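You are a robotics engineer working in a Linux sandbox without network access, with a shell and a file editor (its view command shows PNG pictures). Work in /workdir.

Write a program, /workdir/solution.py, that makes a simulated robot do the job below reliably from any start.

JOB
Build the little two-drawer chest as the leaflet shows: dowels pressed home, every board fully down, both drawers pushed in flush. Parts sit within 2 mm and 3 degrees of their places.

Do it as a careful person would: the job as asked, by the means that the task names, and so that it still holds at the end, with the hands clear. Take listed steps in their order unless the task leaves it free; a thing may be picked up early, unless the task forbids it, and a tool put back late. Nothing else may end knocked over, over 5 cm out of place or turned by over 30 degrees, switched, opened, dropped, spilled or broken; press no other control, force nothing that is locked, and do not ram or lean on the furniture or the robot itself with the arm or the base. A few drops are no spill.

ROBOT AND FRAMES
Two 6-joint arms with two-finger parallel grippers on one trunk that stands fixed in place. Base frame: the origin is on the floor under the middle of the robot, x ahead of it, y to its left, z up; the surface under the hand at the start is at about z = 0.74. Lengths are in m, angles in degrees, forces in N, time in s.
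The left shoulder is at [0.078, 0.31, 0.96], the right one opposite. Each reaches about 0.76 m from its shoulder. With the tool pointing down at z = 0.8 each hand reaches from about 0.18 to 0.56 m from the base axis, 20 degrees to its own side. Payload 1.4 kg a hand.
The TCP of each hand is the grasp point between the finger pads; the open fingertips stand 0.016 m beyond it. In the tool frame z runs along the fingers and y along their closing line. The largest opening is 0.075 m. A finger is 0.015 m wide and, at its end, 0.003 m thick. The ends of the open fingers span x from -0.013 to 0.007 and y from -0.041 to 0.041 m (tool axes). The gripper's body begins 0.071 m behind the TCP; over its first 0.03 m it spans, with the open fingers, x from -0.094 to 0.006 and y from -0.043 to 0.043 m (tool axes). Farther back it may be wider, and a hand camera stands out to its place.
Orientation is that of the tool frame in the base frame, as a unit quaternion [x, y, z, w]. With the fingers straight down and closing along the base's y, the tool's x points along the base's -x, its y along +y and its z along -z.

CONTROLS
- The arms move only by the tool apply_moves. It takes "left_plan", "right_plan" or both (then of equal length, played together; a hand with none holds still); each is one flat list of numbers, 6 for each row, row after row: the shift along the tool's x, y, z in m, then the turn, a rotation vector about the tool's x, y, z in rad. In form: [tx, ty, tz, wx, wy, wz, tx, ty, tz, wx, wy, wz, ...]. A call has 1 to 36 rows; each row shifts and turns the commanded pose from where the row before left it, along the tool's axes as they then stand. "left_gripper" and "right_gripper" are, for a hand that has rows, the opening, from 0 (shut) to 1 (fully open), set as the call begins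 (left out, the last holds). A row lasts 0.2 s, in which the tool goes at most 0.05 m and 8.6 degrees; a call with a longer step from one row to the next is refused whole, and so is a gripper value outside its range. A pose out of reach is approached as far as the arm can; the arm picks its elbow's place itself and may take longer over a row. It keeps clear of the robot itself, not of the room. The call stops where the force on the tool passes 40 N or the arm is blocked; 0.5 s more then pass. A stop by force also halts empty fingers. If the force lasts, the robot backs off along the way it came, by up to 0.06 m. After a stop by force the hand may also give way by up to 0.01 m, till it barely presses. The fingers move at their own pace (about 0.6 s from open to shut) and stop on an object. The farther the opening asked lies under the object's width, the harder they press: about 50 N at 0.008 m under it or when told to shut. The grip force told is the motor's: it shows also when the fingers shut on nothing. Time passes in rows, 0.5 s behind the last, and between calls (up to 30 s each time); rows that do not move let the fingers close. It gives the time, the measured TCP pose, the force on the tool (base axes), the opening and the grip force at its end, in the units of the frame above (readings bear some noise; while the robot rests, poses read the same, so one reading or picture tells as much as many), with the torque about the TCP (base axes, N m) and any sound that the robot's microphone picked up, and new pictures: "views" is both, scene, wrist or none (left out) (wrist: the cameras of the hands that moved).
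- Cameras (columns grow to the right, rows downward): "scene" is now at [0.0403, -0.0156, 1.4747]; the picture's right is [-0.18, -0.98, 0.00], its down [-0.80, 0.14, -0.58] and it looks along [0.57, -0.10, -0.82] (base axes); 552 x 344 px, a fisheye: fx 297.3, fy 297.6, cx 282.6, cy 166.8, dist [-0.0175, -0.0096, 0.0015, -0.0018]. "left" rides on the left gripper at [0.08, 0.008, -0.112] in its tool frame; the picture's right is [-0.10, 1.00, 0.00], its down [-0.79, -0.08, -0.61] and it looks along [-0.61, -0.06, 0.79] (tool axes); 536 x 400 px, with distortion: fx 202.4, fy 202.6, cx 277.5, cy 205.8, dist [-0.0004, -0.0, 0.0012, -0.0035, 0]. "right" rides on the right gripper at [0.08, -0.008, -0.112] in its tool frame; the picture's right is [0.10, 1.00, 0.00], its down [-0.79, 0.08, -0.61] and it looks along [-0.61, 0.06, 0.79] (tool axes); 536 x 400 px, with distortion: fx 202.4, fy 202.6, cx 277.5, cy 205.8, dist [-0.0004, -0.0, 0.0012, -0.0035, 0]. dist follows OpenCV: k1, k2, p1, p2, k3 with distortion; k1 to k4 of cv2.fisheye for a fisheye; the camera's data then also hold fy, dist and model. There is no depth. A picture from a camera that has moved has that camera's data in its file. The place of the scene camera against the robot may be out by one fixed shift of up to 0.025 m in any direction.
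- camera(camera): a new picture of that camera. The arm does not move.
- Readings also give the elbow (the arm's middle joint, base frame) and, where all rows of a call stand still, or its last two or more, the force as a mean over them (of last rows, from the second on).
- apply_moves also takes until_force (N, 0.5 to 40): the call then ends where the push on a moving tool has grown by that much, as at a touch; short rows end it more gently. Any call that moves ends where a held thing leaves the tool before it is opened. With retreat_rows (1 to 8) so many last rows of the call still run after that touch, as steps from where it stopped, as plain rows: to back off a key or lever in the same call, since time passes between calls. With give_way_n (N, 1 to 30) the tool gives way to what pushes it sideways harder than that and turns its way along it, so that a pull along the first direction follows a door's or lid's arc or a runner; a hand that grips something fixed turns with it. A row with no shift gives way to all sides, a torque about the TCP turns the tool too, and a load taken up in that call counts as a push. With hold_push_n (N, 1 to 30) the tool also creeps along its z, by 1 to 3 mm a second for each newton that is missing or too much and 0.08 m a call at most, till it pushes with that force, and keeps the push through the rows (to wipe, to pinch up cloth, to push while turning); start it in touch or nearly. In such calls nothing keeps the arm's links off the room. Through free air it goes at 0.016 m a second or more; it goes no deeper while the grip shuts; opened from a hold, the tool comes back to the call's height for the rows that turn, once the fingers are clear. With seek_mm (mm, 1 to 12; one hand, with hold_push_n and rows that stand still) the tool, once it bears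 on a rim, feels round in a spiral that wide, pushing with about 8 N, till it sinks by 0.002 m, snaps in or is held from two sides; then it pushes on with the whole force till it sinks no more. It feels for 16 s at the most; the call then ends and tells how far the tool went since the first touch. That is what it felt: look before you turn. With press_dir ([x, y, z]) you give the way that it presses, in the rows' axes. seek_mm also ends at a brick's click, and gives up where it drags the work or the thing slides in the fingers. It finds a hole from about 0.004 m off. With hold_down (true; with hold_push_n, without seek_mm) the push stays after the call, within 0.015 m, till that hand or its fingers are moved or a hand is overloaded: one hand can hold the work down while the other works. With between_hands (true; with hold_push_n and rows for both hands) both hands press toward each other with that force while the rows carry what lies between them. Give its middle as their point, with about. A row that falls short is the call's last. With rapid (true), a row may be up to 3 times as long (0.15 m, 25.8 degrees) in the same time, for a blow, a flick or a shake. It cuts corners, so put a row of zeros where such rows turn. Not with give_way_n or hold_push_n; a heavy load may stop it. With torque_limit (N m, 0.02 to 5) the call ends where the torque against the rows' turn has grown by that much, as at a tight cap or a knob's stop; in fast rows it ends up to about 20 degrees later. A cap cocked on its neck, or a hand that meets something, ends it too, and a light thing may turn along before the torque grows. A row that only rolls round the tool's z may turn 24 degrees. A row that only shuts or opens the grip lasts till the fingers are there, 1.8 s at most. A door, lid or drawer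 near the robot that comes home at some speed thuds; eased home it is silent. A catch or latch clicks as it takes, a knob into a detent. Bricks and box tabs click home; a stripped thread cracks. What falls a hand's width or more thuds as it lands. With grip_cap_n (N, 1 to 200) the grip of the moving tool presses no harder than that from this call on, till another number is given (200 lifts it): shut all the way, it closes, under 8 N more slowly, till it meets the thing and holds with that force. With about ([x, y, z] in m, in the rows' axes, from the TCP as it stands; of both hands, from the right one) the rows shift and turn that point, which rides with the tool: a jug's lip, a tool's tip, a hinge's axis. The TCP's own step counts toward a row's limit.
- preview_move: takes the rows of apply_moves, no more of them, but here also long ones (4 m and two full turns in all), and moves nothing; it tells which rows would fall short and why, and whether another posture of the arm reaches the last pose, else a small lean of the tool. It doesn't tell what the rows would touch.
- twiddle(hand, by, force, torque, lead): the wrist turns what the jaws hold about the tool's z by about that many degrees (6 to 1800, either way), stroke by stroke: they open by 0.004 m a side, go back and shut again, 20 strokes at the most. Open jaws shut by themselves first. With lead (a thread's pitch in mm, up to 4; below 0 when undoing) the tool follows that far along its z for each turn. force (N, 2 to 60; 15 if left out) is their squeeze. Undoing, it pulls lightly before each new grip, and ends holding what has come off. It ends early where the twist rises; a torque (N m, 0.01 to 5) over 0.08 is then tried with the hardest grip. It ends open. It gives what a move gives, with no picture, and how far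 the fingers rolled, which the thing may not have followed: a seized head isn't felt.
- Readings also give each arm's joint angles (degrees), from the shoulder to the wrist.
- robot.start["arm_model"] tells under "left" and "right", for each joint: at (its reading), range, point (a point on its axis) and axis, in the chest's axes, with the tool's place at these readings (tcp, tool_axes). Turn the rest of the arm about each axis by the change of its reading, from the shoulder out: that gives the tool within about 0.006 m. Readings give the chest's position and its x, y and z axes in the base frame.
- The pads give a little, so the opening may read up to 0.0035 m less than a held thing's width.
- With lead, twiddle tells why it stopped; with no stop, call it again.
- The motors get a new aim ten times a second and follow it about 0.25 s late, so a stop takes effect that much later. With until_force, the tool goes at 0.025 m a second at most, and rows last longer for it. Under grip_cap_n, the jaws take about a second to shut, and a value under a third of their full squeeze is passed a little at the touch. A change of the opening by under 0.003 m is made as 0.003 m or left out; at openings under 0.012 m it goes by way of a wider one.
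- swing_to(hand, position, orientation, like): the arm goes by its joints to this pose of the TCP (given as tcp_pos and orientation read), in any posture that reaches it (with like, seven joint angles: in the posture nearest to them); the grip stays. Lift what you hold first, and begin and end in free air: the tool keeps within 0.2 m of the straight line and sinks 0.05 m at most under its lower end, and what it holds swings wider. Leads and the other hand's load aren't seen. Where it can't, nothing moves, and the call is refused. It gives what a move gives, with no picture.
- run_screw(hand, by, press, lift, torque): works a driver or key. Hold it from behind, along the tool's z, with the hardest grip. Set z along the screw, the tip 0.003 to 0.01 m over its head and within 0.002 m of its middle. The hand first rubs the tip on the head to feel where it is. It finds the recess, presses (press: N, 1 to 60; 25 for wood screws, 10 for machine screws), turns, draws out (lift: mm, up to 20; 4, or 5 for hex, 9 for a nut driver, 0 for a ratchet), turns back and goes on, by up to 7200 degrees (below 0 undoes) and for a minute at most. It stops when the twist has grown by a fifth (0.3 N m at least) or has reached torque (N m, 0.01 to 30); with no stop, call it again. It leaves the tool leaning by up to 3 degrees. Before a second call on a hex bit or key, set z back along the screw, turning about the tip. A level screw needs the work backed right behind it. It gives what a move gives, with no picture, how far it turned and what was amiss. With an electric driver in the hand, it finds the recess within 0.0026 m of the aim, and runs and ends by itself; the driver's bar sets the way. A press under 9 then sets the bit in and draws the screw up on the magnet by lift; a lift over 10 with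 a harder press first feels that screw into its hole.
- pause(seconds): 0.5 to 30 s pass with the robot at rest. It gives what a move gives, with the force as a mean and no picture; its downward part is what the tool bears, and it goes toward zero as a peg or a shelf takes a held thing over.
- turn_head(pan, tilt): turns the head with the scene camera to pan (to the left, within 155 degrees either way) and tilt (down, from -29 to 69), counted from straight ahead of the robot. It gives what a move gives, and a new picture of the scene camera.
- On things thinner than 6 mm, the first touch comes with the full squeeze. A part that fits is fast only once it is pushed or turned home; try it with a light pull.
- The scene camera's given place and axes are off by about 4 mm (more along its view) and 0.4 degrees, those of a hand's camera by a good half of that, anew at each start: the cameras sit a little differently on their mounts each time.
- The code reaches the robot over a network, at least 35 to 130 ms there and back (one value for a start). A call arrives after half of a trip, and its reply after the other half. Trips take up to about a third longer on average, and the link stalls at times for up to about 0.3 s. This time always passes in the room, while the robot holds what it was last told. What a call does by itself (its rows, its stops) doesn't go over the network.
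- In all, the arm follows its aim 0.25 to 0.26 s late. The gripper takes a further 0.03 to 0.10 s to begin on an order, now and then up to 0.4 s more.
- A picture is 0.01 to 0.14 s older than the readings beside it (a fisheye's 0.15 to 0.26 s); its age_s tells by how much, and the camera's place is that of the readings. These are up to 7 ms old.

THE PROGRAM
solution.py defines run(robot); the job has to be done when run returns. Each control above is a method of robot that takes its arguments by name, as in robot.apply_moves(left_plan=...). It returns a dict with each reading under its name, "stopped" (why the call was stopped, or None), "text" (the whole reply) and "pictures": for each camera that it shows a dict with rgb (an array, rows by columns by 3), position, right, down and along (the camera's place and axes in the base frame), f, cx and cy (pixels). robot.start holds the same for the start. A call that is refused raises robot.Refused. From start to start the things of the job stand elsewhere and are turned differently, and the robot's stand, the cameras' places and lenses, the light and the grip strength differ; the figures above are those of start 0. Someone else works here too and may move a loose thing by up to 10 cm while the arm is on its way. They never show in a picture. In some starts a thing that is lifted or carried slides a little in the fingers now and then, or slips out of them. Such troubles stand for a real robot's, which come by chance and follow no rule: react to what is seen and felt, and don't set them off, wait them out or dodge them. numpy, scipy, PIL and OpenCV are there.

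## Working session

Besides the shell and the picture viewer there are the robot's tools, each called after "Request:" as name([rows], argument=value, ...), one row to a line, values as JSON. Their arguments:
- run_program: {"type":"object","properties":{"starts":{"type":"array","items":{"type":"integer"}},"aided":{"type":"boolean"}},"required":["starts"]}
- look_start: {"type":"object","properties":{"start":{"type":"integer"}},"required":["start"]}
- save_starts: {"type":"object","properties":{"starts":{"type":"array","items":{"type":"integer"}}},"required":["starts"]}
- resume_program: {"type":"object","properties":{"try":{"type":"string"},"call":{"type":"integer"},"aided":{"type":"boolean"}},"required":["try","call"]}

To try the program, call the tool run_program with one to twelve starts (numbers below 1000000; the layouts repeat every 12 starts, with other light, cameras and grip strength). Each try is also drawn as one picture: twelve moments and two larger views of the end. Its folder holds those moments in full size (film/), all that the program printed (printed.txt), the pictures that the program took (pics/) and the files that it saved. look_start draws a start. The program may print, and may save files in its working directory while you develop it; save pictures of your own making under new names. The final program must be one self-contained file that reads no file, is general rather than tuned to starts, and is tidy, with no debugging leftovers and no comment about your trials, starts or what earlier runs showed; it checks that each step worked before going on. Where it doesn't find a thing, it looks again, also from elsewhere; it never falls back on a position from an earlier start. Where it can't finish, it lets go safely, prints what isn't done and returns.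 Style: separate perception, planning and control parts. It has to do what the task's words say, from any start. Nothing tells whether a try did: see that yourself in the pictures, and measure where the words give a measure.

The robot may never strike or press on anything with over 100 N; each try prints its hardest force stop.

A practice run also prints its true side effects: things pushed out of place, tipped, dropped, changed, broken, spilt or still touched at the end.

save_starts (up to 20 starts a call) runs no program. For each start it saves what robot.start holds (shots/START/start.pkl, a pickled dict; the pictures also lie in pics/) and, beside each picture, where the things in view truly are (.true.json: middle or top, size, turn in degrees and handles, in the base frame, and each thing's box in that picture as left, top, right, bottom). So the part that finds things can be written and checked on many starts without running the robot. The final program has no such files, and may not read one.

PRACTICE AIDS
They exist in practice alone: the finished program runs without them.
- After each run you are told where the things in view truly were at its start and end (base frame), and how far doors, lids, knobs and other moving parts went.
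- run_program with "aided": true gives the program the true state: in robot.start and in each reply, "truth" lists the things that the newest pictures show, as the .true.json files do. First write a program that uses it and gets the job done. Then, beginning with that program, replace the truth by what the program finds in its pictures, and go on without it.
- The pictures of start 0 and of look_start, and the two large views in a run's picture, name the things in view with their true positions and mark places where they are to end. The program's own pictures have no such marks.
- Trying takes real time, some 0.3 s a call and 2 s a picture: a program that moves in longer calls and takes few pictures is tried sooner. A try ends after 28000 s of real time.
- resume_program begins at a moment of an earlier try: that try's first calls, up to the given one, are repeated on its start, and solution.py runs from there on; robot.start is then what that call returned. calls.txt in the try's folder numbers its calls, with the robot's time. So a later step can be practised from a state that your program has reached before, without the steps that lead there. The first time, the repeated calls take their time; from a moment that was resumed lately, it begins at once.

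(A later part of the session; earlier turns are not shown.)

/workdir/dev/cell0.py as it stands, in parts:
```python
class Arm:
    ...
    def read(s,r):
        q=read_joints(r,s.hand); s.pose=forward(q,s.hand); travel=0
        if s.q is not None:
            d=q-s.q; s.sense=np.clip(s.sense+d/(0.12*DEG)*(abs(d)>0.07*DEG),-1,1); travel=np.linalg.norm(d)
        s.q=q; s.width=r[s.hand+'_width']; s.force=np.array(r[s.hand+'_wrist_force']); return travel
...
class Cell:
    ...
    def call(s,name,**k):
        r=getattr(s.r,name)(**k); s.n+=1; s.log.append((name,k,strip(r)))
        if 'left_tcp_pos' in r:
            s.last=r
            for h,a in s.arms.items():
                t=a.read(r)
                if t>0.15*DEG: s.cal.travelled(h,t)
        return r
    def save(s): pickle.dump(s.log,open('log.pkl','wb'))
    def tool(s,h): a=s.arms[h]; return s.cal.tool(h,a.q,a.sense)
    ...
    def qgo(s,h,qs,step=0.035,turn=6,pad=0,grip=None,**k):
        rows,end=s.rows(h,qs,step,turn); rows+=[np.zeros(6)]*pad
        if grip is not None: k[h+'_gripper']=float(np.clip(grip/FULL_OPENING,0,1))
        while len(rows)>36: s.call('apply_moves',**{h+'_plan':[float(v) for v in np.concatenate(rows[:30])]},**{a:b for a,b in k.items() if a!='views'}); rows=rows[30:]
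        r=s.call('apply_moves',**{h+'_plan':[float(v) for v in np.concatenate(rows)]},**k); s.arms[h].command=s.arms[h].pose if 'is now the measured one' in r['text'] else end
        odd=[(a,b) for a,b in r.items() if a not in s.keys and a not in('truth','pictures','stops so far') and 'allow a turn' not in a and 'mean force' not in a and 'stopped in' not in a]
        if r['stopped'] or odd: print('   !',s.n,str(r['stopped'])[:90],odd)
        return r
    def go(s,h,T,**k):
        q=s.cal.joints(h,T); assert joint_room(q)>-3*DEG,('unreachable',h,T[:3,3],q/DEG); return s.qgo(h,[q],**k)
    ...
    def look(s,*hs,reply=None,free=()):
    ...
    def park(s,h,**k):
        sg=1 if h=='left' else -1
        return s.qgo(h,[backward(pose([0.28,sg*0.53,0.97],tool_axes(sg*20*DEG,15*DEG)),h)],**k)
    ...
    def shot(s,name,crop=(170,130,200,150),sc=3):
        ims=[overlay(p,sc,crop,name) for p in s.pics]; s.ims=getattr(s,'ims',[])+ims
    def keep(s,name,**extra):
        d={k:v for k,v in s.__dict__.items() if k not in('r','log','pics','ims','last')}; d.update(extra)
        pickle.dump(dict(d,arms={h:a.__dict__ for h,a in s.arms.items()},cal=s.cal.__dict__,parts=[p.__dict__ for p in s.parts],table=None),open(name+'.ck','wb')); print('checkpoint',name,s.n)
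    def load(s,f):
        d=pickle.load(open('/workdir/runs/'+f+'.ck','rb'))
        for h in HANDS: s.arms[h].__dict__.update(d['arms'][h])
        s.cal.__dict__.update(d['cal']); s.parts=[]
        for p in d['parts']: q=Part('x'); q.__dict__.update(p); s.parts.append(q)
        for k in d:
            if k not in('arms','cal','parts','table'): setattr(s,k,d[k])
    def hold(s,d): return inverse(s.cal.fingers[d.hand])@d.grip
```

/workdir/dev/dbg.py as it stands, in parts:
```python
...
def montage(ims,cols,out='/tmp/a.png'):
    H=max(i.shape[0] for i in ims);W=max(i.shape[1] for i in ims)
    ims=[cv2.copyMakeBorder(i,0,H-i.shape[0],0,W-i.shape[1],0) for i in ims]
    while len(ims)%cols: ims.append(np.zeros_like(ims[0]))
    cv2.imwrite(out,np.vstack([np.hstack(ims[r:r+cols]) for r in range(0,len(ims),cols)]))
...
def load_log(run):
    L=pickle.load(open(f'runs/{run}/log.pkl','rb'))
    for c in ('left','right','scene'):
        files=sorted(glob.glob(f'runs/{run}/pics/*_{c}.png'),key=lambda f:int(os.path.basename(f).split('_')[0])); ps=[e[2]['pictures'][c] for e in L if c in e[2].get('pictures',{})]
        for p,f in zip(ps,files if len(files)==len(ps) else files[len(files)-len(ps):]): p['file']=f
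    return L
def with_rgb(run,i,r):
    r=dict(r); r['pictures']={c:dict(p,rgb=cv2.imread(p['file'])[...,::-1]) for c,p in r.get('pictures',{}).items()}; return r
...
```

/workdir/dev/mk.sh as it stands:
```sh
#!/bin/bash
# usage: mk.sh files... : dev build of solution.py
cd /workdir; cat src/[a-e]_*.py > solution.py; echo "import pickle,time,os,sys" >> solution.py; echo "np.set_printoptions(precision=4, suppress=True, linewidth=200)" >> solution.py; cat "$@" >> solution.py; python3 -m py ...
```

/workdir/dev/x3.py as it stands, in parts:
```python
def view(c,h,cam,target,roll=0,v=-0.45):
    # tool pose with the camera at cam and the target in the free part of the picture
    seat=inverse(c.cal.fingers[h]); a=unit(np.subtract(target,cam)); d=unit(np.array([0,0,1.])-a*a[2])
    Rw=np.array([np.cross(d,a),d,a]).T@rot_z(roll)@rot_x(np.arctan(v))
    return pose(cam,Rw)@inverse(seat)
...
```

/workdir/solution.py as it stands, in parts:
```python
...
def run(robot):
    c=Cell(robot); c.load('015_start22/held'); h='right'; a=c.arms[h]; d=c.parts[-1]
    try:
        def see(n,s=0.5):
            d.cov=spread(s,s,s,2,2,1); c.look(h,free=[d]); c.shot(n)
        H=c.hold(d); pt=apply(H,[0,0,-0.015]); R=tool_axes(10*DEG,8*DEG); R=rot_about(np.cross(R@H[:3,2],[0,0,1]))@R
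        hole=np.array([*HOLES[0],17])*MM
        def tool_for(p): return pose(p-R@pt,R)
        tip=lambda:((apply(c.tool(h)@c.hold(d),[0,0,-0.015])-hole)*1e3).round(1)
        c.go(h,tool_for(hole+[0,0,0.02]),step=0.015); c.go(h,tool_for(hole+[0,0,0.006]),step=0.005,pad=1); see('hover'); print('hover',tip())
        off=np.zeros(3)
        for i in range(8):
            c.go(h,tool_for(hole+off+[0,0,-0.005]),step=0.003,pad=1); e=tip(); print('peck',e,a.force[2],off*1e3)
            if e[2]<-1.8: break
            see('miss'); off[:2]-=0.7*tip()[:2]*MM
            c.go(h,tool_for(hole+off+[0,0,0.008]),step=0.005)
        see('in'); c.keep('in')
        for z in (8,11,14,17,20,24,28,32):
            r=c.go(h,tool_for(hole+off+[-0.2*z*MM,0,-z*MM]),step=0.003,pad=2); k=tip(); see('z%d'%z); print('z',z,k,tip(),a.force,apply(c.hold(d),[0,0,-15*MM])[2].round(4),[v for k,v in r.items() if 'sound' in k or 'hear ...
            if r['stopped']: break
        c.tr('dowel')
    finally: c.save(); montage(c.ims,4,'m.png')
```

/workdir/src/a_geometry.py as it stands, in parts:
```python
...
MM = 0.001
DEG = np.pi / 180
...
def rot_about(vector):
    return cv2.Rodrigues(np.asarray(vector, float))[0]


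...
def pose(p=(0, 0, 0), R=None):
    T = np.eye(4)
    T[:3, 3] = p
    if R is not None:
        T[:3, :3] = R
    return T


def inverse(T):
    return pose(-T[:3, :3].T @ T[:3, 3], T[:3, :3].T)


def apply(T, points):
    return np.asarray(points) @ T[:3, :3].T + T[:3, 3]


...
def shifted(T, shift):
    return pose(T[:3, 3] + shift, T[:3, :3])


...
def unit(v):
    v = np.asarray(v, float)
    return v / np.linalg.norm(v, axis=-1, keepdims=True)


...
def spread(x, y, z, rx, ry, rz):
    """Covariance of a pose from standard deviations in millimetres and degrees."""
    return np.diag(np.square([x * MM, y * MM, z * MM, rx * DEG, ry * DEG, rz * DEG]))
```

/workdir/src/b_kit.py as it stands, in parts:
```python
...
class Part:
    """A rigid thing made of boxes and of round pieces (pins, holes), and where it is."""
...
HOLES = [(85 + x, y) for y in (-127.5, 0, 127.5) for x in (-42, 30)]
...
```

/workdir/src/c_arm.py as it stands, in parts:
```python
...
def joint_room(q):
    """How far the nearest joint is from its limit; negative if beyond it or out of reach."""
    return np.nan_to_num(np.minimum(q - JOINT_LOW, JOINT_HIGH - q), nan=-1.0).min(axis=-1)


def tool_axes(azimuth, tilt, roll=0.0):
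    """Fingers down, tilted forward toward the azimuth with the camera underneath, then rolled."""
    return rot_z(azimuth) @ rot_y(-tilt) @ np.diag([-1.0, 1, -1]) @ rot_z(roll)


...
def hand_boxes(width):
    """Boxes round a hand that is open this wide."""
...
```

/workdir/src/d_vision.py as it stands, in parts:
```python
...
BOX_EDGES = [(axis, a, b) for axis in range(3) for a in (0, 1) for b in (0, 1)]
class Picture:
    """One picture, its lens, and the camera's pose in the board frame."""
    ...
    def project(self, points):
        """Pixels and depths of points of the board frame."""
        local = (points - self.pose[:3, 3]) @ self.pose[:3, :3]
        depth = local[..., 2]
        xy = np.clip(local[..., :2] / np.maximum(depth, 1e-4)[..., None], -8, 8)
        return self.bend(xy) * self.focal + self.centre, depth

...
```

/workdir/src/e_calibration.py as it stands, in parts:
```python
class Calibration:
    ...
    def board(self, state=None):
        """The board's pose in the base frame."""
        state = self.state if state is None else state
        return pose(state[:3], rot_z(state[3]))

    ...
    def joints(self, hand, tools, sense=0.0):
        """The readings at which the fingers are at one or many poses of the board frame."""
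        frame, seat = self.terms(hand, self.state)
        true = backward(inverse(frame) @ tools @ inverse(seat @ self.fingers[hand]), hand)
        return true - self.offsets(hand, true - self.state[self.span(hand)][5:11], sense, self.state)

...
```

Request:
resume_program(try="015_start22", call=24)

```text
start 22: the program ran to its end; ended at 79 s after 21 calls; force stops 0; side effects: dc dowel1 is still touched; picture: runs/017_start22/film.png
truly, at the start (base frame, m): chest plinth middle [0.585, -0.05, 0.757], turned -90.0 degrees; chest side middle [0.5, 0.229, 0.791], turned -90.0 degrees; chest partition middle [0.493, 0.135, 0.791], turned -90.0 degrees; chest side middle [0.5, 0.182, 0.791], turned -90.0 degrees; hardboard back middle [0.5, 0.272, 0.786], turned 0.0 degrees; chest top middle [0.4, -0.05, 0.794], turned -90.0 degrees; trinket drawer middle [0.397, -0.354, 0.785], turned -157.0 degrees; trinket drawer middle [0.687, -0.346, 0.785], turned -104.0 degrees; fluted dowel middle [0.416, -0.201, 0.753], turned -71.0 degrees; fluted dowel middle [0.44, -0.228, 0.767], turned -90.0 degrees; fluted dowel middle [0.498, -0.277, 0.753], turned -57.0 degrees; fluted dowel middle [0.557, -0.292, 0.753], turned -79.0 degrees; fluted dowel middle [0.707, -0.133, 0.744], turned -21.0 degrees; purple t-shirt middle [0.529, 0.457, 0.773], its own corners (two of the hem, then the upper outer ends) [[0.551, 0.401, 0.741], [0.504, 0.451, 0.741], [0.54, 0.563, 0.744], [0.565, 0.485, 0.741]], the middle of its top edge [0.559, 0.47, 0.802], 18% lying open; folded teal t-shirt middle [0.51, -0.583, 0.771], turned -89.0 degrees; blue work board middle [0.5, -0.05, 0.757], turned -90.0 degrees
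truly, at the end (base frame, m): chest plinth middle [0.585, -0.05, 0.757], turned -90.0 degrees; chest side middle [0.5, 0.229, 0.791], turned -90.0 degrees; chest partition middle [0.494, 0.135, 0.791], turned -90.0 degrees; chest side middle [0.5, 0.182, 0.791], turned -90.0 degrees; hardboard back middle [0.5, 0.272, 0.786], turned 0.0 degrees; chest top middle [0.4, -0.05, 0.794], turned -90.0 degrees; trinket drawer middle [0.397, -0.354, 0.785], turned -157.0 degrees; trinket drawer middle [0.687, -0.346, 0.785], turned -104.0 degrees; fluted dowel middle [0.542, -0.174, 0.779], turned -90.0 degrees; fluted dowel middle [0.498, -0.277, 0.753], turned -57.0 degrees; fluted dowel middle [0.487, -0.08, 0.753], turned 8.0 degrees; fluted dowel middle [0.557, -0.292, 0.753], turned -79.0 degrees; fluted dowel middle [0.707, -0.133, 0.744], turned -21.0 degrees; blue work board middle [0.5, -0.05, 0.757], turned -90.0 degrees; chest leaflet middle [0.822, -0.026, 0.873], turned -90.0 degrees; purple t-shirt middle [0.529, 0.457, 0.773], its own corners (two of the hem, then the upper outer ends) [[0.551, 0.401, 0.741], [0.504, 0.451, 0.741], [0.54, 0.563, 0.744], [0.565, 0.485, 0.741]], the middle of its top edge [0.559, 0.47, 0.802], 18% lying open
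hover [-2.5  2.6  4.2]
peck [-1.5  3.1 -1.9] 7.0 [0. 0. 0.]
checkpoint in 29
z 8 [-1.7  2.9 -1.6] [-1.3  2.7 -0.8] [3.5 1.3 9.8] 0.0308 []
z 11 [-0.9  3.3 -1. ] [-1.1  2.6 -0.9] [ 0.1  0.1 12.8] 0.0308 []
z 14 [-1.2  3.  -1.5] [-1.   2.6 -1.1] [ 1.   0.7 17.3] 0.0308 []
z 17 [-1.8  2.7 -3.6] [-0.9  2.8 -1.4] [ 1.2 -0.2 20.3] 0.0308 []
z 20 [-1.2  3.  -2.4] [-0.7  3.  -1.5] [ 0.9  0.  25.2] 0.0308 []
z 24 [-2.2  2.9 -4.1] [-0.4  3.2 -1.8] [-3.  -1.4 26.7] 0.0308 []
z 28 [-2.5  2.5 -7.7] [-2.5  2.5 -7.7] [-2.2  0.2 31. ] 0.0308 []
z 32 [-2.7  2.7 -8.6] [-2.7  2.7 -8.6] [ 0.7  0.1 33.2] 0.0308 []
```

```bash
cd /workdir; cat runs/017_start22/calls.txt | head -3; cat > dev/x6.py <<'E'
def run(robot):
    c=Cell(robot); c.load('015_start22/held'); h='right'; a=c.arms[h]; d=c.parts[-1]
    try:
        def see(n,s=0.5):
            d.cov=spread(s,s,s,2,2,1); c.look(h,free=[d]); c.shot(n)
        H=c.hold(d); pt=apply(H,[0,0,-0.015]); R=tool_axes(10*DEG,8*DEG); R=rot_about(np.cross(R@H[:3,2],[0,0,1]))@R
        hole=np.array([*HOLES[0],17])*MM
        def tool_for(p): return pose(p-R@pt,R)
        tip=lambda:((apply(c.tool(h)@c.hold(d),[0,0,-0.015])-hole)*1e3).round(1)
        c.go(h,tool_for(hole+[0,0,0.02]),step=0.015); c.go(h,tool_for(hole+[0,0,0.006]),step=0.005,pad=1); see('hover'); print('hover',tip())
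        c.go(h,tool_for(hole+[0,0,-0.002]),step=0.003,pad=1); see('land'); print('land',tip())
        dirn=(a.command[:3,:3].T@(a.pose[:3,:3]@c.tool(h)[:3,:3].T@[0,0,-1.]))
        t0=c.last['t']; r=c.call('apply_moves',right_plan=[0.0]*6*10,hold_push_n=10,seek_mm=6,press_dir=[float(v) for v in dirn]); print(r['t']-t0,r['text'][r['text'].find('head pan'):][20:]); k=tip(); see('seek'); print(k,tip(),a.force,c.hold(d)[:3,3])
        for F in (15,20,25,30):
            t0=c.last['t']; r=c.call('apply_moves',right_plan=[0.0]*6*10,hold_push_n=F,press_dir=[float(v) for v in dirn]); print(F,round(r['t']-t0,1),r['text'][r['text'].find('head pan'):][25:]); k=tip(); see('p%d'%F); print(k,tip(),a.force,c.hold(d)[:3,3])
    finally: c.save(); montage(c.ims,4,'m.png')
E
dev/mk.sh dev/dbg.py dev/cell0.py dev/x6.py
```

```text
1 1.6 s apply_moves
2 3.8 s apply_moves
3 5.1 s turn_head
```

Request:
resume_program(try="015_start22", call=24)

```text
start 22: the program ran to its end; ended at 95 s after 15 calls; force stops 0; side effects: dc dowel1 is still touched; picture: runs/018_start22/film.png
truly, at the start (base frame, m): chest plinth middle [0.585, -0.05, 0.757], turned -90.0 degrees; chest side middle [0.5, 0.229, 0.791], turned -90.0 degrees; chest partition middle [0.493, 0.135, 0.791], turned -90.0 degrees; chest side middle [0.5, 0.182, 0.791], turned -90.0 degrees; hardboard back middle [0.5, 0.272, 0.786], turned 0.0 degrees; chest top middle [0.4, -0.05, 0.794], turned -90.0 degrees; trinket drawer middle [0.397, -0.354, 0.785], turned -157.0 degrees; trinket drawer middle [0.687, -0.346, 0.785], turned -104.0 degrees; fluted dowel middle [0.416, -0.201, 0.753], turned -71.0 degrees; fluted dowel middle [0.44, -0.228, 0.767], turned -90.0 degrees; fluted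 dowel middle [0.498, -0.277, 0.753], turned -57.0 degrees; fluted dowel middle [0.557, -0.292, 0.753], turned -79.0 degrees; fluted dowel middle [0.707, -0.133, 0.744], turned -21.0 degrees; purple t-shirt middle [0.529, 0.457, 0.773], its own corners (two of the hem, then the upper outer ends) [[0.551, 0.401, 0.741], [0.504, 0.451, 0.741], [0.54, 0.563, 0.744], [0.565, 0.485, 0.741]], the middle of its top edge [0.559, 0.47, 0.802], 18% lying open; folded teal t-shirt middle [0.51, -0.583, 0.771], turned -89.0 degrees; blue work board middle [0.5, -0.05, 0.757], turned -90.0 degrees
truly, at the end (base frame, m): chest plinth middle [0.585, -0.05, 0.758], turned -90.0 degrees; chest side middle [0.5, 0.229, 0.791], turned -90.0 degrees; chest partition middle [0.494, 0.135, 0.791], turned -90.0 degrees; chest side middle [0.5, 0.182, 0.791], turned -90.0 degrees; hardboard back middle [0.5, 0.272, 0.786], turned 0.0 degrees; chest top middle [0.4, -0.05, 0.794], turned -90.0 degrees; trinket drawer middle [0.397, -0.354, 0.785], turned -157.0 degrees; trinket drawer middle [0.687, -0.346, 0.785], turned -104.0 degrees; fluted dowel middle [0.542, -0.178, 0.77], turned -91.0 degrees; fluted dowel middle [0.498, -0.277, 0.753], turned -57.0 degrees; fluted dowel middle [0.487, -0.08, 0.753], turned 8.0 degrees; fluted dowel middle [0.557, -0.292, 0.753], turned -79.0 degrees; fluted dowel middle [0.707, -0.133, 0.744], turned -21.0 degrees; blue work board middle [0.5, -0.05, 0.757], turned -90.0 degrees; purple t-shirt middle [0.529, 0.457, 0.773], its own corners (two of the hem, then the upper outer ends) [[0.551, 0.401, 0.741], [0.504, 0.451, 0.741], [0.54, 0.563, 0.744], [0.565, 0.485, 0.741]], the middle of its top edge [0.559, 0.47, 0.802], 18% lying open; chest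 leaflet middle [0.822, -0.026, 0.873], turned -90.0 degrees
hover [-2.4  3.   5.7]
land [-1.3  3.4  1.1]
17.60000000000001 , 55.0]
[-0.9 -2.8 -7.7] [-0.4  0.1 -5.9] [ 3.1  4.  10.1] [-0.0014 -0.0011  0.0159]
15 2.8 0]
[-0.1  0.  -8.8] [-0.2  0.3 -8.6] [-1.1  2.7 12.7] [-0.0014 -0.0011  0.0159]
20 2.8 0]
heard: snap
[ -0.2   0.1 -12.2] [ -0.    0.2 -11.1] [-1.6  2.2 18.7] [-0.0014 -0.0011  0.0159]
25 2.8 0]
[ -1.1  -0.4 -13.2] [ -0.1   0.2 -11.3] [-2.3  0.9 25. ] [-0.0014 -0.0011  0.0159]
30 2.8 0]
[ -2.2  -0.7 -15.6] [ -2.2  -0.6 -15.5] [-1.6  2.6 29.1] [-0.0014 -0.001   0.0159]
```

```bash
cd /workdir; python3 - <<'E'
import pickle
L=pickle.load(open('runs/018_start22/log.pkl','rb'))
for n,k,r in L:
    if 'hold_push_n' in k: print({a:b for a,b in r.items() if not a.startswith('left_') and a not in('text','pictures') and 'chest' not in a})
E
```

```text
{'stopped': None, 't': 83.7, 'right_tcp_pos': [0.5376, -0.1793, 0.7897], 'right_orientation': [-0.054, 0.994, 0.018, 0.091], 'right_wrist_force': [3.1, 4.0, 10.1], 'right_mean force': [-0.14, 0.58, 9.25], 'right_ft_torque': [0.03, -0.04, -0.05], 'right_width': 0.0066, 'right_grasp_force': 55.3, 'right_joint angles': [13.5, 59.2, 0.0, 58.7, 51.5, 89.8, 7.2], 'right_elbow': [0.2998, -0.243, 1.0951], "right joints allow a turn about the tool's z of": [110.0, -120.0], 'the right tool went since the first touch': [-0.0002, -0.0042, -0.0054], 'head pan, tilt': [6.0, 55.0]}
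{'stopped': None, 't': 86.5, 'right_tcp_pos': [0.5376, -0.1794, 0.7861], 'right_orientation': [-0.055, 0.994, 0.019, 0.091], 'right_wrist_force': [-1.1, 2.7, 12.7], 'right_mean force': [-0.93, 2.62, 14.04], 'right_ft_torque': [0.05, 0.02, -0.06], 'right_width': 0.0066, 'right_grasp_force': 55.0, 'right_joint angles': [13.4, 59.4, 0.0, 59.0, 51.0, 89.7, 7.2], 'right_elbow': [0.301, -0.243, 1.0941], "right joints allow a turn about the tool's z of": [110.0, -120.0], 'head pan, tilt': [6.0, 55.0]}
{'stopped': None, 't': 89.3, 'right_tcp_pos': [0.5375, -0.1791, 0.7825], 'right_orientation': [-0.055, 0.994, 0.019, 0.09], 'right_wrist_force': [-1.6, 2.2, 18.7], 'right_mean force': [-0.06, 2.23, 19.38], 'right_ft_torque': [0.07, -0.1, -0.01], 'right_width': 0.0066, 'right_grasp_force': 54.5, 'right_joint angles': [13.5, 59.8, 0.0, 59.2, 50.5, 89.7, 7.1], 'right_elbow': [0.3011, -0.2419, 1.0928], "right joints allow a turn about the tool's z of": [110.0, -120.0], 'head pan, tilt': [6.0, 55.0], 'heard': 'snap'}
{'stopped': None, 't': 92.1, 'right_tcp_pos': [0.5365, -0.1796, 0.7805], 'right_orientation': [-0.055, 0.994, 0.019, 0.088], 'right_wrist_force': [-2.3, 0.9, 25.0], 'right_mean force': [-1.72, 1.82, 24.24], 'right_ft_torque': [0.01, -0.05, -0.05], 'right_width': 0.0066, 'right_grasp_force': 55.5, 'right_joint angles': [13.5, 59.9, 0.0, 59.4, 50.4, 89.7, 7.1], 'right_elbow': [0.3021, -0.2421, 1.0919], "right joints allow a turn about the tool's z of": [110.0, -120.0], 'head pan, tilt': [6.0, 55.0]}
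{'stopped': None, 't': 94.9, 'right_tcp_pos': [0.5347, -0.1802, 0.7765], 'right_orientation': [-0.055, 0.995, 0.018, 0.083], 'right_wrist_force': [-1.6, 2.6, 29.1], 'right_mean force': [-2.15, 2.13, 28.71], 'right_ft_torque': [-0.02, -0.06, -0.03], 'right_width': 0.0066, 'right_grasp_force': 54.8, 'right_joint angles': [13.4, 60.4, 0.0, 59.5, 50.4, 89.7, 7.1], 'right_elbow': [0.3031, -0.2419, 1.0898], "right joints allow a turn about the tool's z of": [110.0, -120.0], 'head pan, tilt': [6.0, 55.0]}
```

View /workdir/runs/018_start22/m.png

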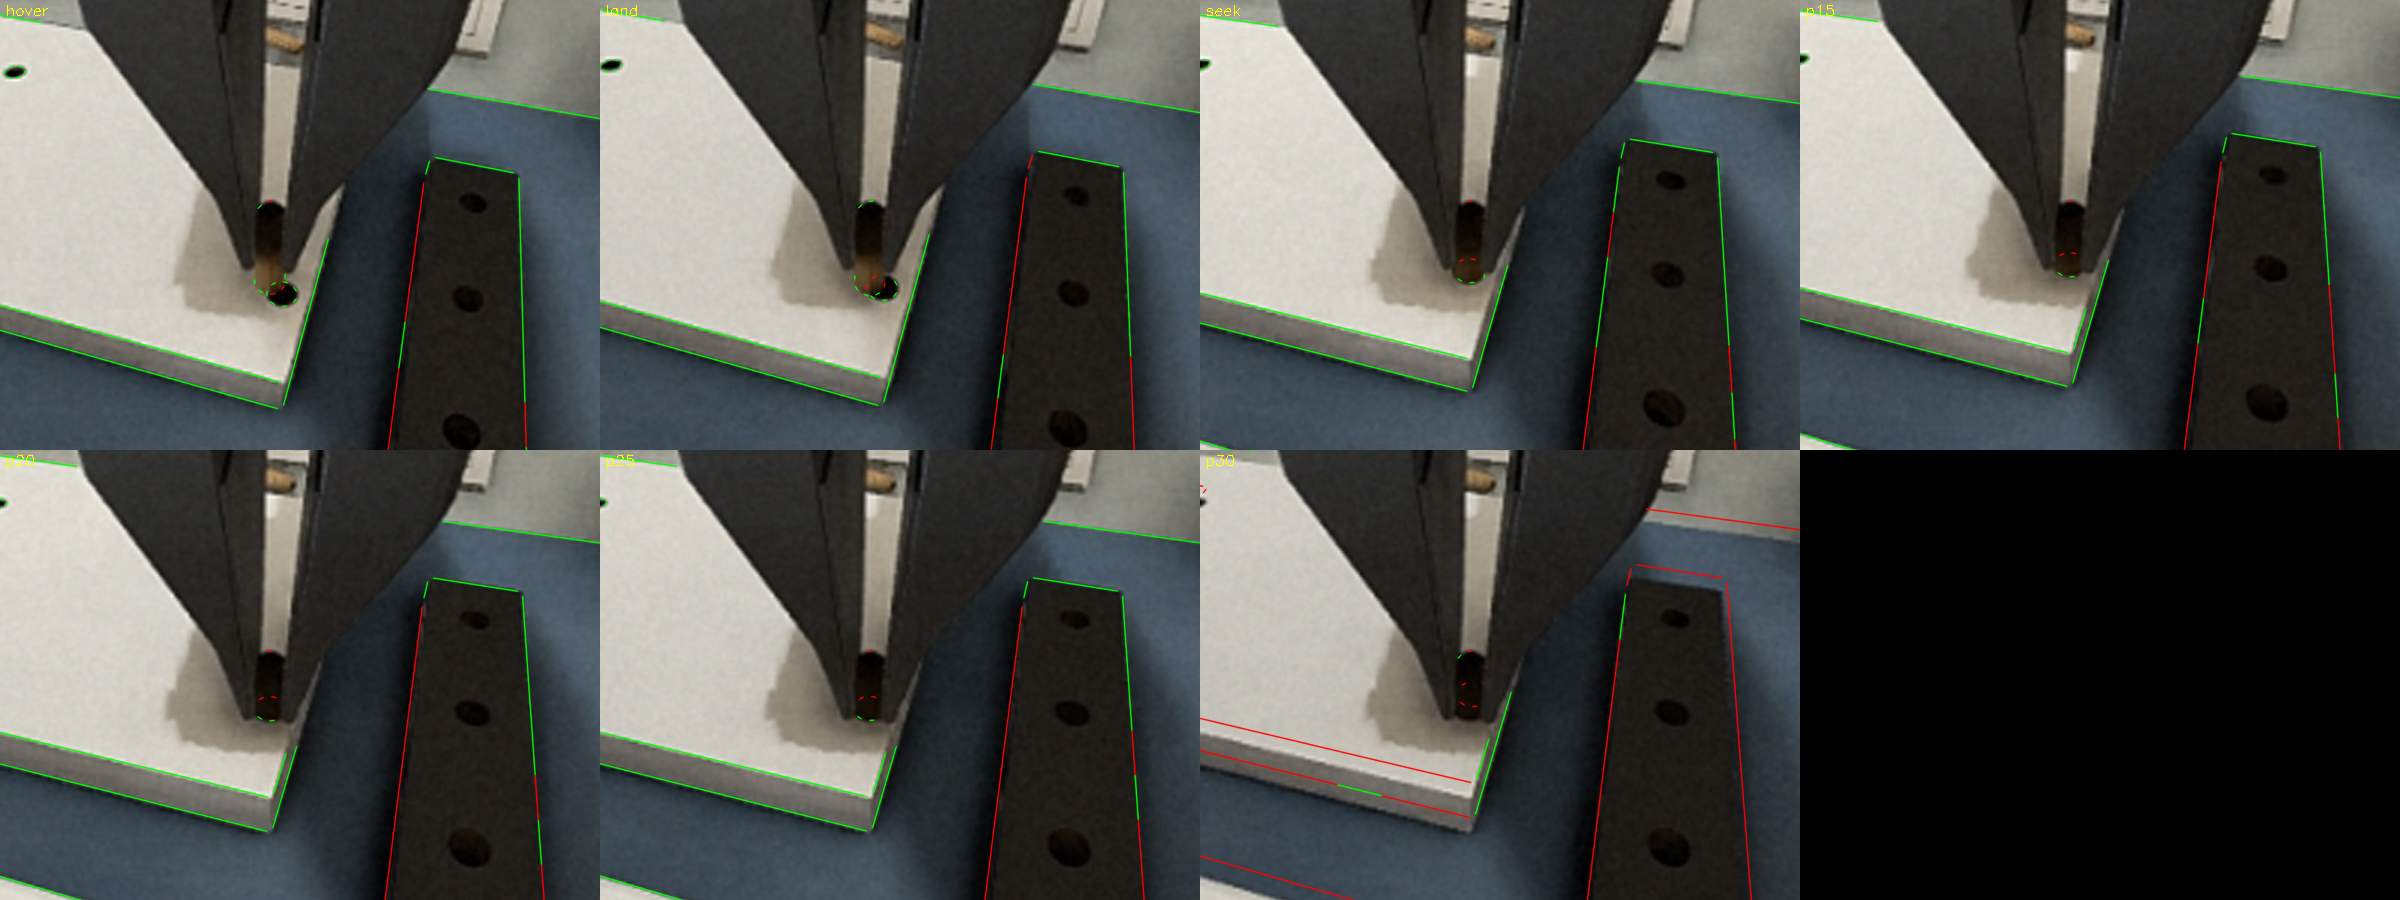

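```bash
cd /workdir
python3 - <<'E'
import cv2,glob,numpy as np
fs=sorted(glob.glob('runs/015_start22/pics/*left.png'))+sorted(glob.glob('runs/009_start1/pics/*left.png'))
print(len(fs))
ims=[cv2.imread(f)[::-1,::-1].copy() for f in fs[:16]]
for i,f in zip(ims,fs): cv2.putText(i,f[5:],(5,15),0,0.5,(0,255,255))
cv2.imwrite('/tmp/a.png',cv2.resize(np.vstack([np.hstack(ims[r:r+4]) for r in range(0,16,4)]),None,fx=0.8,fy=0.8,interpolation=cv2.INTER_AREA))
E
```

```text
29
```

View /tmp/a.png

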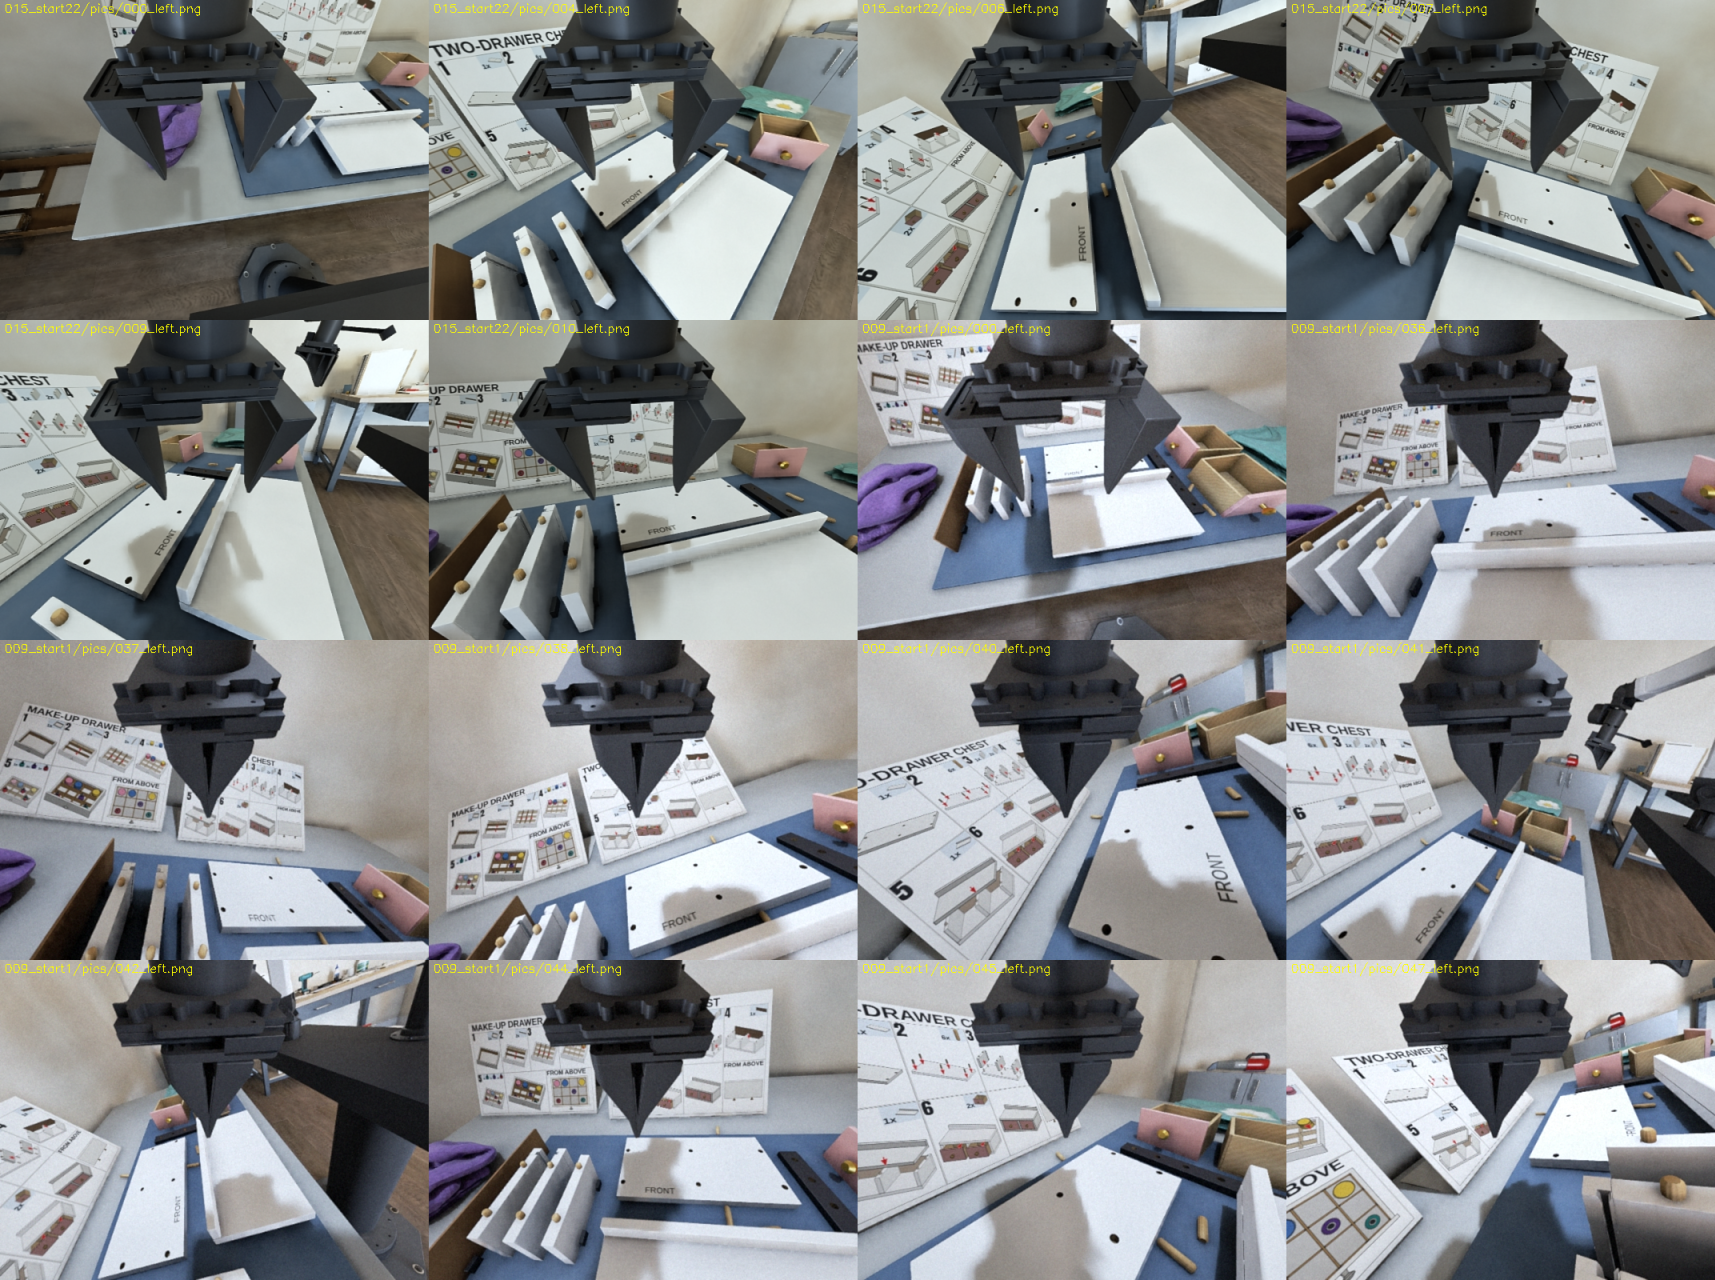

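```bash
cd /workdir; cat dev/x3.py | head -30; cat dev/geo.py | head -60
```

```text
def view(c,h,cam,target,roll=0,v=-0.45):
    # tool pose with the camera at cam and the target in the free part of the picture
    seat=inverse(c.cal.fingers[h]); a=unit(np.subtract(target,cam)); d=unit(np.array([0,0,1.])-a*a[2])
    Rw=np.array([np.cross(d,a),d,a]).T@rot_z(roll)@rot_x(np.arctan(v))
    return pose(cam,Rw)@inverse(seat)
def run(robot):
    c=Cell(robot); c.verbose=False
    try:
        c.begin(); rng=np.random.default_rng(0); h='right'; n=0
        pts=np.array([[x,y,z] for b in hand_boxes(0.075) for x in b[0:2] for y in b[2:4] for z in b[4:6]])*MM
        for it in range(200000):
            if n>=22: break
            tgt=np.array([rng.choice([-0.09,0.08]),-0.285,0.04]); cam=tgt+rng.uniform(0.14,0.22)*unit([rng.uniform(-1,.6),rng.uniform(-1,1),rng.uniform(0.35,1)])
            T=view(c,h,cam,tgt,rng.uniform(-1.5,1.5),rng.uniform(-0.55,-0.3)); q=c.cal.joints(h,T)
            if joint_room(q)<3*DEG: continue
            q0=c.arms[h].q
            if min(apply(c.cal.tool(h,q0+(q-q0)*s),pts)[:,2].min() for s in np.linspace(0,1,10))<0.105: continue
            r=c.go(h,T,pad=1,views='wrist'); c.look(h,reply=r); n+=1
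        c.snap=[]
        c.park(h); B=inverse(c.cal.board())
        # the right hand seen by the left one
        c.go('left',B@pose([0.40,0.12,0.96],tool_axes(-70*DEG,35*DEG)),grip=0.075)
        for roll,w in ((0,0.0),(90,0.0),(90,0.04),(0,0.04)):
            c.go('right',B@pose([0.42,0.02,0.90],tool_axes(20*DEG,10*DEG,roll*DEG)),grip=w,pad=3); c.look('right','left')
            pickle.dump(([(p.n,p.hand,p.pose) for p in c.pics],[g.pose for g in c.hands()]),open('two%d.pkl'%len(c.snap),'wb')); c.snap.append(0)
        c.park('right')
        # under the top
        r=c.go('left',view(c,'left',[-0.29,0.10,0.05],[-0.1,0,0.02],0,-0.75),pad=1,views='wrist') if 0 else None
        c.park('left')
    finally: c.save(); pickle.dump(c.cal.__dict__,open('cal.pkl','wb'))
def measure(pics,parts,blockers_of,fixed,iters=3,shape_prior=2.0,show=True,skip=()):
    """adjust box faces and round offsets to many pictures"""
    keys=[]
    for pi,p in enumerate(parts):
        if p.name in skip: continue
        for b in range(len(p.boxes)):
            for ax in range(3):
                for e in (0,1): keys.append((pi,'b',b,ax,e))
        for r in range(len(p.rounds)):
            for ax in range(3): keys.append((pi,'r',r,ax,0))
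    nk=len(keys)+2
    for it in range(iters):
        H=np.zeros((nk,nk)); g=np.zeros(nk); res=[]
        for pic in pics:
            pic.cov=spread(2,2,2,.7,.7,.7); fit([pic],parts,blockers=blockers_of(pic))
            o=Outline(pic,parts,Solids(parts+blockers_of(pic)),4)
            if len(o.owner)<10: continue
            sup=agreement(o.offsets,o.weights,np.zeros(len(o.owner)),2.0 if it<2 else 0.9); ch=sup.argmax(1); rows=np.arange(len(ch))
            w=sup[rows,ch]/(sup.sum(1)+0.12)/o.noise**2; d=o.offsets[rows,ch]; res.append(d[w>2])
            Jc=-o.jacobian(pic.pose); Jg=np.zeros((len(d),nk))
            loc={pi:apply(inverse(p.pose),o.points) for pi,p in enumerate(parts)}
            for k,(pi,kind,b,ax,e) in enumerate(keys):
                p=parts[pi]; x=loc[pi]
                if kind=='b':
                    lo,hi,_=p.boxes[b]; m=np.all((x>lo-1e-6)&(x<hi+1e-6),1)&(abs(x[:,ax]-(lo,hi)[e][ax])<1e-6)&(o.noise!=0.5)
                else:
                    pts=p.rounds[b][0]; m=np.all((x>pts.min(0)-1e-5)&(x<pts.max(0)+1e-5),1)&(o.noise==0.5)
                Jg[:,k]=(m&(o.owner==pi))*(o.slope@p.pose[:3,ax])*MM
            mid=o.pixels.mean(1); br=pic.sample(np.stack([mid+o.normal*(d[:,None]-1.5),mid+o.normal*(d[:,None]+1.5)],1)).mean(2)
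            Jg[:,-2]=(br[:,0]-br[:,1])/(br.sum(1)+10); Jg[:,-1]=(o.noise==0.5)*(o.sides[:,0]==BLACK)
            A=Jc.T@(Jc*w[:,None])+np.linalg.inv(spread(5,5,5,2,2,2)); C=Jc.T@(Jg*w[:,None]); K=np.linalg.solve(A,C)
            H+=Jg.T@(Jg*w[:,None])-C.T@K; g+=Jg.T@(w*d)-K.T@(Jc.T@(w*d))
        P=np.array([1e6 if (parts[k[0]].name,)+k[1:] in fixed else 1/shape_prior**2 for k in keys]+[1,1])
        cov=np.linalg.inv(H+np.diag(P)); x=cov@g; sd=np.sqrt(np.diag(cov))
        for k,(pi,kind,b,ax,e) in enumerate(keys):
            if kind=='b': parts[pi].boxes[b][e][ax]+=x[k]*MM
            else: parts[pi].rounds[b][0][:,ax]+=x[k]*MM
        print('iter',it,'rms',np.concatenate(res).std().round(3),'bias',x[-2:].round(2))
    S={k:s for k,s in zip(keys,sd)}
    for pi,p in enumerate(parts):
        if p.name in skip: continue
        for b,(lo,hi,c) in enumerate(p.boxes): print(p.name,'box',' '.join('%.1f%s'%((lo,hi)[e][ax]*1e3,'?' if S[pi,'b',b,ax,e]>0.3 else '') for ax in range(3) for e in(0,1)))
        if p.rounds: print(p.name,'rounds',[tuple(float(v) for v in np.r_[pts.mean(0)[:2]*1e3,pts[:,2].max()*1e3].round(1)) for pts,c in p.rounds])
```

```bash
cd /workdir; cat > dev/t10.py <<'E'
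exec(''.join(open(f).read() for f in sorted(__import__('glob').glob('src/[a-e]_*.py')))); exec(open('dev/dbg.py').read())
run='013_start6'; L=load_log(run); ims=[]
def wire(im,pic,part,sc,col=(0,255,0)):
    for lo,hi,_ in part.boxes:
        ends=(lo,hi)
        for axis,a,b in BOX_EDGES:
            i,j=(axis+1)%3,(axis+2)%3; line=np.array([lo,hi]); line[:,i],line[:,j]=ends[a][i],ends[b][j]
            px,d=pic.project(apply(part.pose,line))
            if d.min()>0.01: p=((px+.5)*sc*16).astype(int); cv2.line(im,tuple(p[0]),tuple(p[1]),col,1,cv2.LINE_AA,4)
if __name__=='__main__':
  for k,w in enumerate((0,0,0.04,0.04)):
    pics,hands=pickle.load(open(f'runs/{run}/two{k}.pkl','rb'))
    n,h,T=pics[1]; pic=Picture(with_rgb(run,n,L[n][2])['pictures'][h],h); pic.pose=T
    im=cv2.resize(np.clip(255*(pic.rgb/255)**0.6,0,255).astype(np.uint8)[...,::-1],None,fx=2,fy=2,interpolation=cv2.INTER_CUBIC)
    wire(im,pic,Part('h',hand_boxes(w),at=hands[1]),2); ims.append(im[::-1,::-1].copy())
  montage(ims,2)
E
python3 dev/t10.py
```

```text
Traceback (most recent call last):
  File "/workdir/dev/t10.py", line 12, in <module>
    pics,hands=pickle.load(open(f'runs/{run}/two{k}.pkl','rb'))
                           ~~~~^^^^^^^^^^^^^^^^^^^^^^^^^^^^^^^
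FileNotFoundError: [Errno 2] No such file or directory: 'runs/013_start6/two1.pkl'
```

```bash
cd /workdir; head -5 dev/x3.py > dev/view.py; cat > dev/x7.py <<'E'
def run(robot):
    c=Cell(robot); c.load('015_start22/over'); c.parts.pop(); out=[]
    try:
        rng=np.random.default_rng(0); c.go('right',shifted(c.tool('right'),[-0.03,0,0.12])); c.park('right')
        pts=np.array([[x,y,z] for b in hand_boxes(0.075) for x in b[0:2] for y in b[2:4] for z in b[4:6]])*MM
        h='left'
        def tour(N,tg,dirs,dist,ok):
            n=0
            for it in range(100000):
                if n>=N: break
                tgt=np.array(tg()); cam=tgt+rng.uniform(*dist)*unit(dirs())
                T=view(c,h,cam,tgt,rng.uniform(-1.5,1.5),rng.uniform(-0.6,-0.3)); q=c.cal.joints(h,T)
                if joint_room(q)<3*DEG: continue
                q0=c.arms[h].q
                if not all(ok(apply(c.cal.tool(h,q0+(q-q0)*s),pts)) for s in np.linspace(0,1,10)): continue
                r=c.go(h,T,pad=1,views='wrist'); p,=c.look(h,reply=r); n+=1; out.append((len(c.log)-1,p.pose,c.tool('right'),c.arms['right'].width))
            print(n,it)
        high=lambda P:np.all(P[:,2]>np.where(P[:,0]>-0.2,0.10,0.03))
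        tour(3,lambda:[-0.09,0.322,0.005],lambda:[rng.uniform(-1,0),rng.uniform(0.2,1),rng.uniform(0.5,1.5)],(0.13,0.2),high)
        tour(3,lambda:[-0.06,0.27,0.005],lambda:[rng.uniform(-1,-0.5),rng.uniform(-0.3,0.2),rng.uniform(0.5,1.5)],(0.13,0.2),high)
        tour(2,lambda:[-0.12,0.05,0.01],lambda:[rng.uniform(-1,-0.7),rng.uniform(0,0.6),rng.uniform(0.1,0.35)],(0.15,0.25),high)
        c.park('left'); B=inverse(c.cal.board())
        for roll,w in ((0,0.0),(90,0.02),(-70,0.02)):
            c.go('right',B@pose([0.40,-0.12,0.90],tool_axes(25*DEG,15*DEG,roll*DEG)),grip=w,pad=2); c.look('right')
            R=apply(c.tool('right'),np.r_[pts,[[-0.044,0,-0.2],[-0.044,0,-0.26]]])
            tour(2,lambda:apply(c.tool('right'),[0,0,-0.08]),lambda:[rng.uniform(-.5,.5),1,rng.uniform(-0.2,0.6)],(0.2,0.28),lambda P:high(P) and np.linalg.norm(P[:,None]-R,axis=2).min()>0.06)
            c.park('left')
    finally: c.save(); pickle.dump(out,open('out.pkl','wb'))
E
dev/mk.sh dev/dbg.py dev/cell0.py dev/view.py dev/x7.py
```

```text
(no output)
```

Request:
resume_program(try="015_start22", call=18)

```text
start 22: the program ran to its end; ended at 207 s after 15 calls; force stops 0; side effects: none; picture: runs/019_start22/film.png
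truly, at the start (base frame, m): chest plinth middle [0.585, -0.05, 0.757], turned -90.0 degrees; chest side middle [0.5, 0.229, 0.791], turned -90.0 degrees; chest partition middle [0.493, 0.135, 0.791], turned -90.0 degrees; chest side middle [0.5, 0.182, 0.791], turned -90.0 degrees; hardboard back middle [0.5, 0.272, 0.786], turned 0.0 degrees; chest top middle [0.4, -0.05, 0.794], turned -90.0 degrees; trinket drawer middle [0.397, -0.354, 0.785], turned -157.0 degrees; trinket drawer middle [0.687, -0.346, 0.785], turned -104.0 degrees; fluted dowel middle [0.416, -0.201, 0.753], turned -71.0 degrees; fluted dowel middle [0.44, -0.228, 0.767], turned -90.0 degrees; fluted dowel middle [0.498, -0.277, 0.753], turned -57.0 degrees; fluted dowel middle [0.557, -0.292, 0.753], turned -79.0 degrees; fluted dowel middle [0.707, -0.133, 0.744], turned -21.0 degrees; purple t-shirt middle [0.529, 0.457, 0.773], its own corners (two of the hem, then the upper outer ends) [[0.551, 0.401, 0.741], [0.504, 0.451, 0.741], [0.54, 0.563, 0.744], [0.565, 0.485, 0.741]], the middle of its top edge [0.559, 0.47, 0.802], 18% lying open; folded teal t-shirt middle [0.51, -0.583, 0.771], turned -89.0 degrees; blue work board middle [0.5, -0.05, 0.757], turned -90.0 degrees
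truly, at the end (base frame, m): chest plinth middle [0.585, -0.05, 0.757], turned -90.0 degrees; chest side middle [0.5, 0.229, 0.791], turned -90.0 degrees; chest partition middle [0.493, 0.135, 0.791], turned -90.0 degrees; chest side middle [0.5, 0.182, 0.791], turned -90.0 degrees; hardboard back middle [0.5, 0.272, 0.786], turned 0.0 degrees; chest top middle [0.4, -0.05, 0.794], turned -90.0 degrees; trinket drawer middle [0.397, -0.354, 0.785], turned -157.0 degrees; trinket drawer middle [0.687, -0.346, 0.785], turned -104.0 degrees; fluted dowel middle [0.416, -0.201, 0.753], turned -71.0 degrees; fluted dowel middle [0.487, -0.08, 0.753], turned 8.0 degrees; fluted dowel middle [0.707, -0.133, 0.744], turned -21.0 degrees; blue work board middle [0.5, -0.05, 0.757], turned -90.0 degrees; chest leaflet middle [0.822, -0.026, 0.873], turned -90.0 degrees
0 99999
0 99999
   ! 22 None [('left hand out of reach, approached as far as the arm can', "row 1 (row 1: the arm would meet the robot's body; short by 0.006 m and 4.0 degrees)")]
2 53339
   ! 23 None [('left hand out of reach, approached as far as the arm can', "row 1 (row 1: the arm would meet the robot's body; short by 0.03 m and 4.0 degrees)")]
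   ! 26 None [('left hand out of reach, approached as far as the arm can', 'row 13 (row 13: the arm would meet the other arm; short by 0.014 m and 3.0 degrees)')]
1 99999
   ! 27 None [('left hand out of reach, approached as far as the arm can', "row 15 (row 15: the arm would meet the robot's body; short by 0.003 m and 1.0 degrees)")]
0 99999
0 99999
```

```bash
cd /workdir; cat > dev/t11.py <<'E'
exec(open('dev/t10.py').read().split("if __name__")[0].replace("run='013_start6'","run='019_start22'"))
out=pickle.load(open(f'runs/{run}/out.pkl','rb'))
for n,T,R,w in out:
    pic=Picture(with_rgb(run,n,L[n][2])['pictures']['left'],'left'); pic.pose=T
    print(n,L[n][2]['left_tcp_pos'],L[n][2]['left_joint angles'],L[n][2]['right_tcp_pos'])
    im=cv2.resize(np.clip(255*(pic.rgb/255)**0.6,0,255).astype(np.uint8)[...,::-1],None,fx=1.5,fy=1.5,interpolation=cv2.INTER_CUBIC)
    wire(im,pic,Part('h',hand_boxes(w),at=R),1.5); ims.append(im[::-1,::-1].copy())
montage(ims,2)
E
python3 dev/t11.py
```

```text
3 [0.295, 0.0135, 0.9011] [67.9, 2.9, 0.0, 141.2, -11.8, 141.0, 43.4] [0.279, -0.532, 0.9694]
4 [0.2952, 0.0132, 0.9009] [67.9, 3.0, 0.0, 141.2, -12.0, 141.0, 43.3] [0.2791, -0.532, 0.9694]
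8 [0.3136, -0.2133, 1.0014] [78.6, 38.1, 0.0, 97.4, -46.7, 142.9, -32.4] [0.4001, -0.1552, 0.9028]
```

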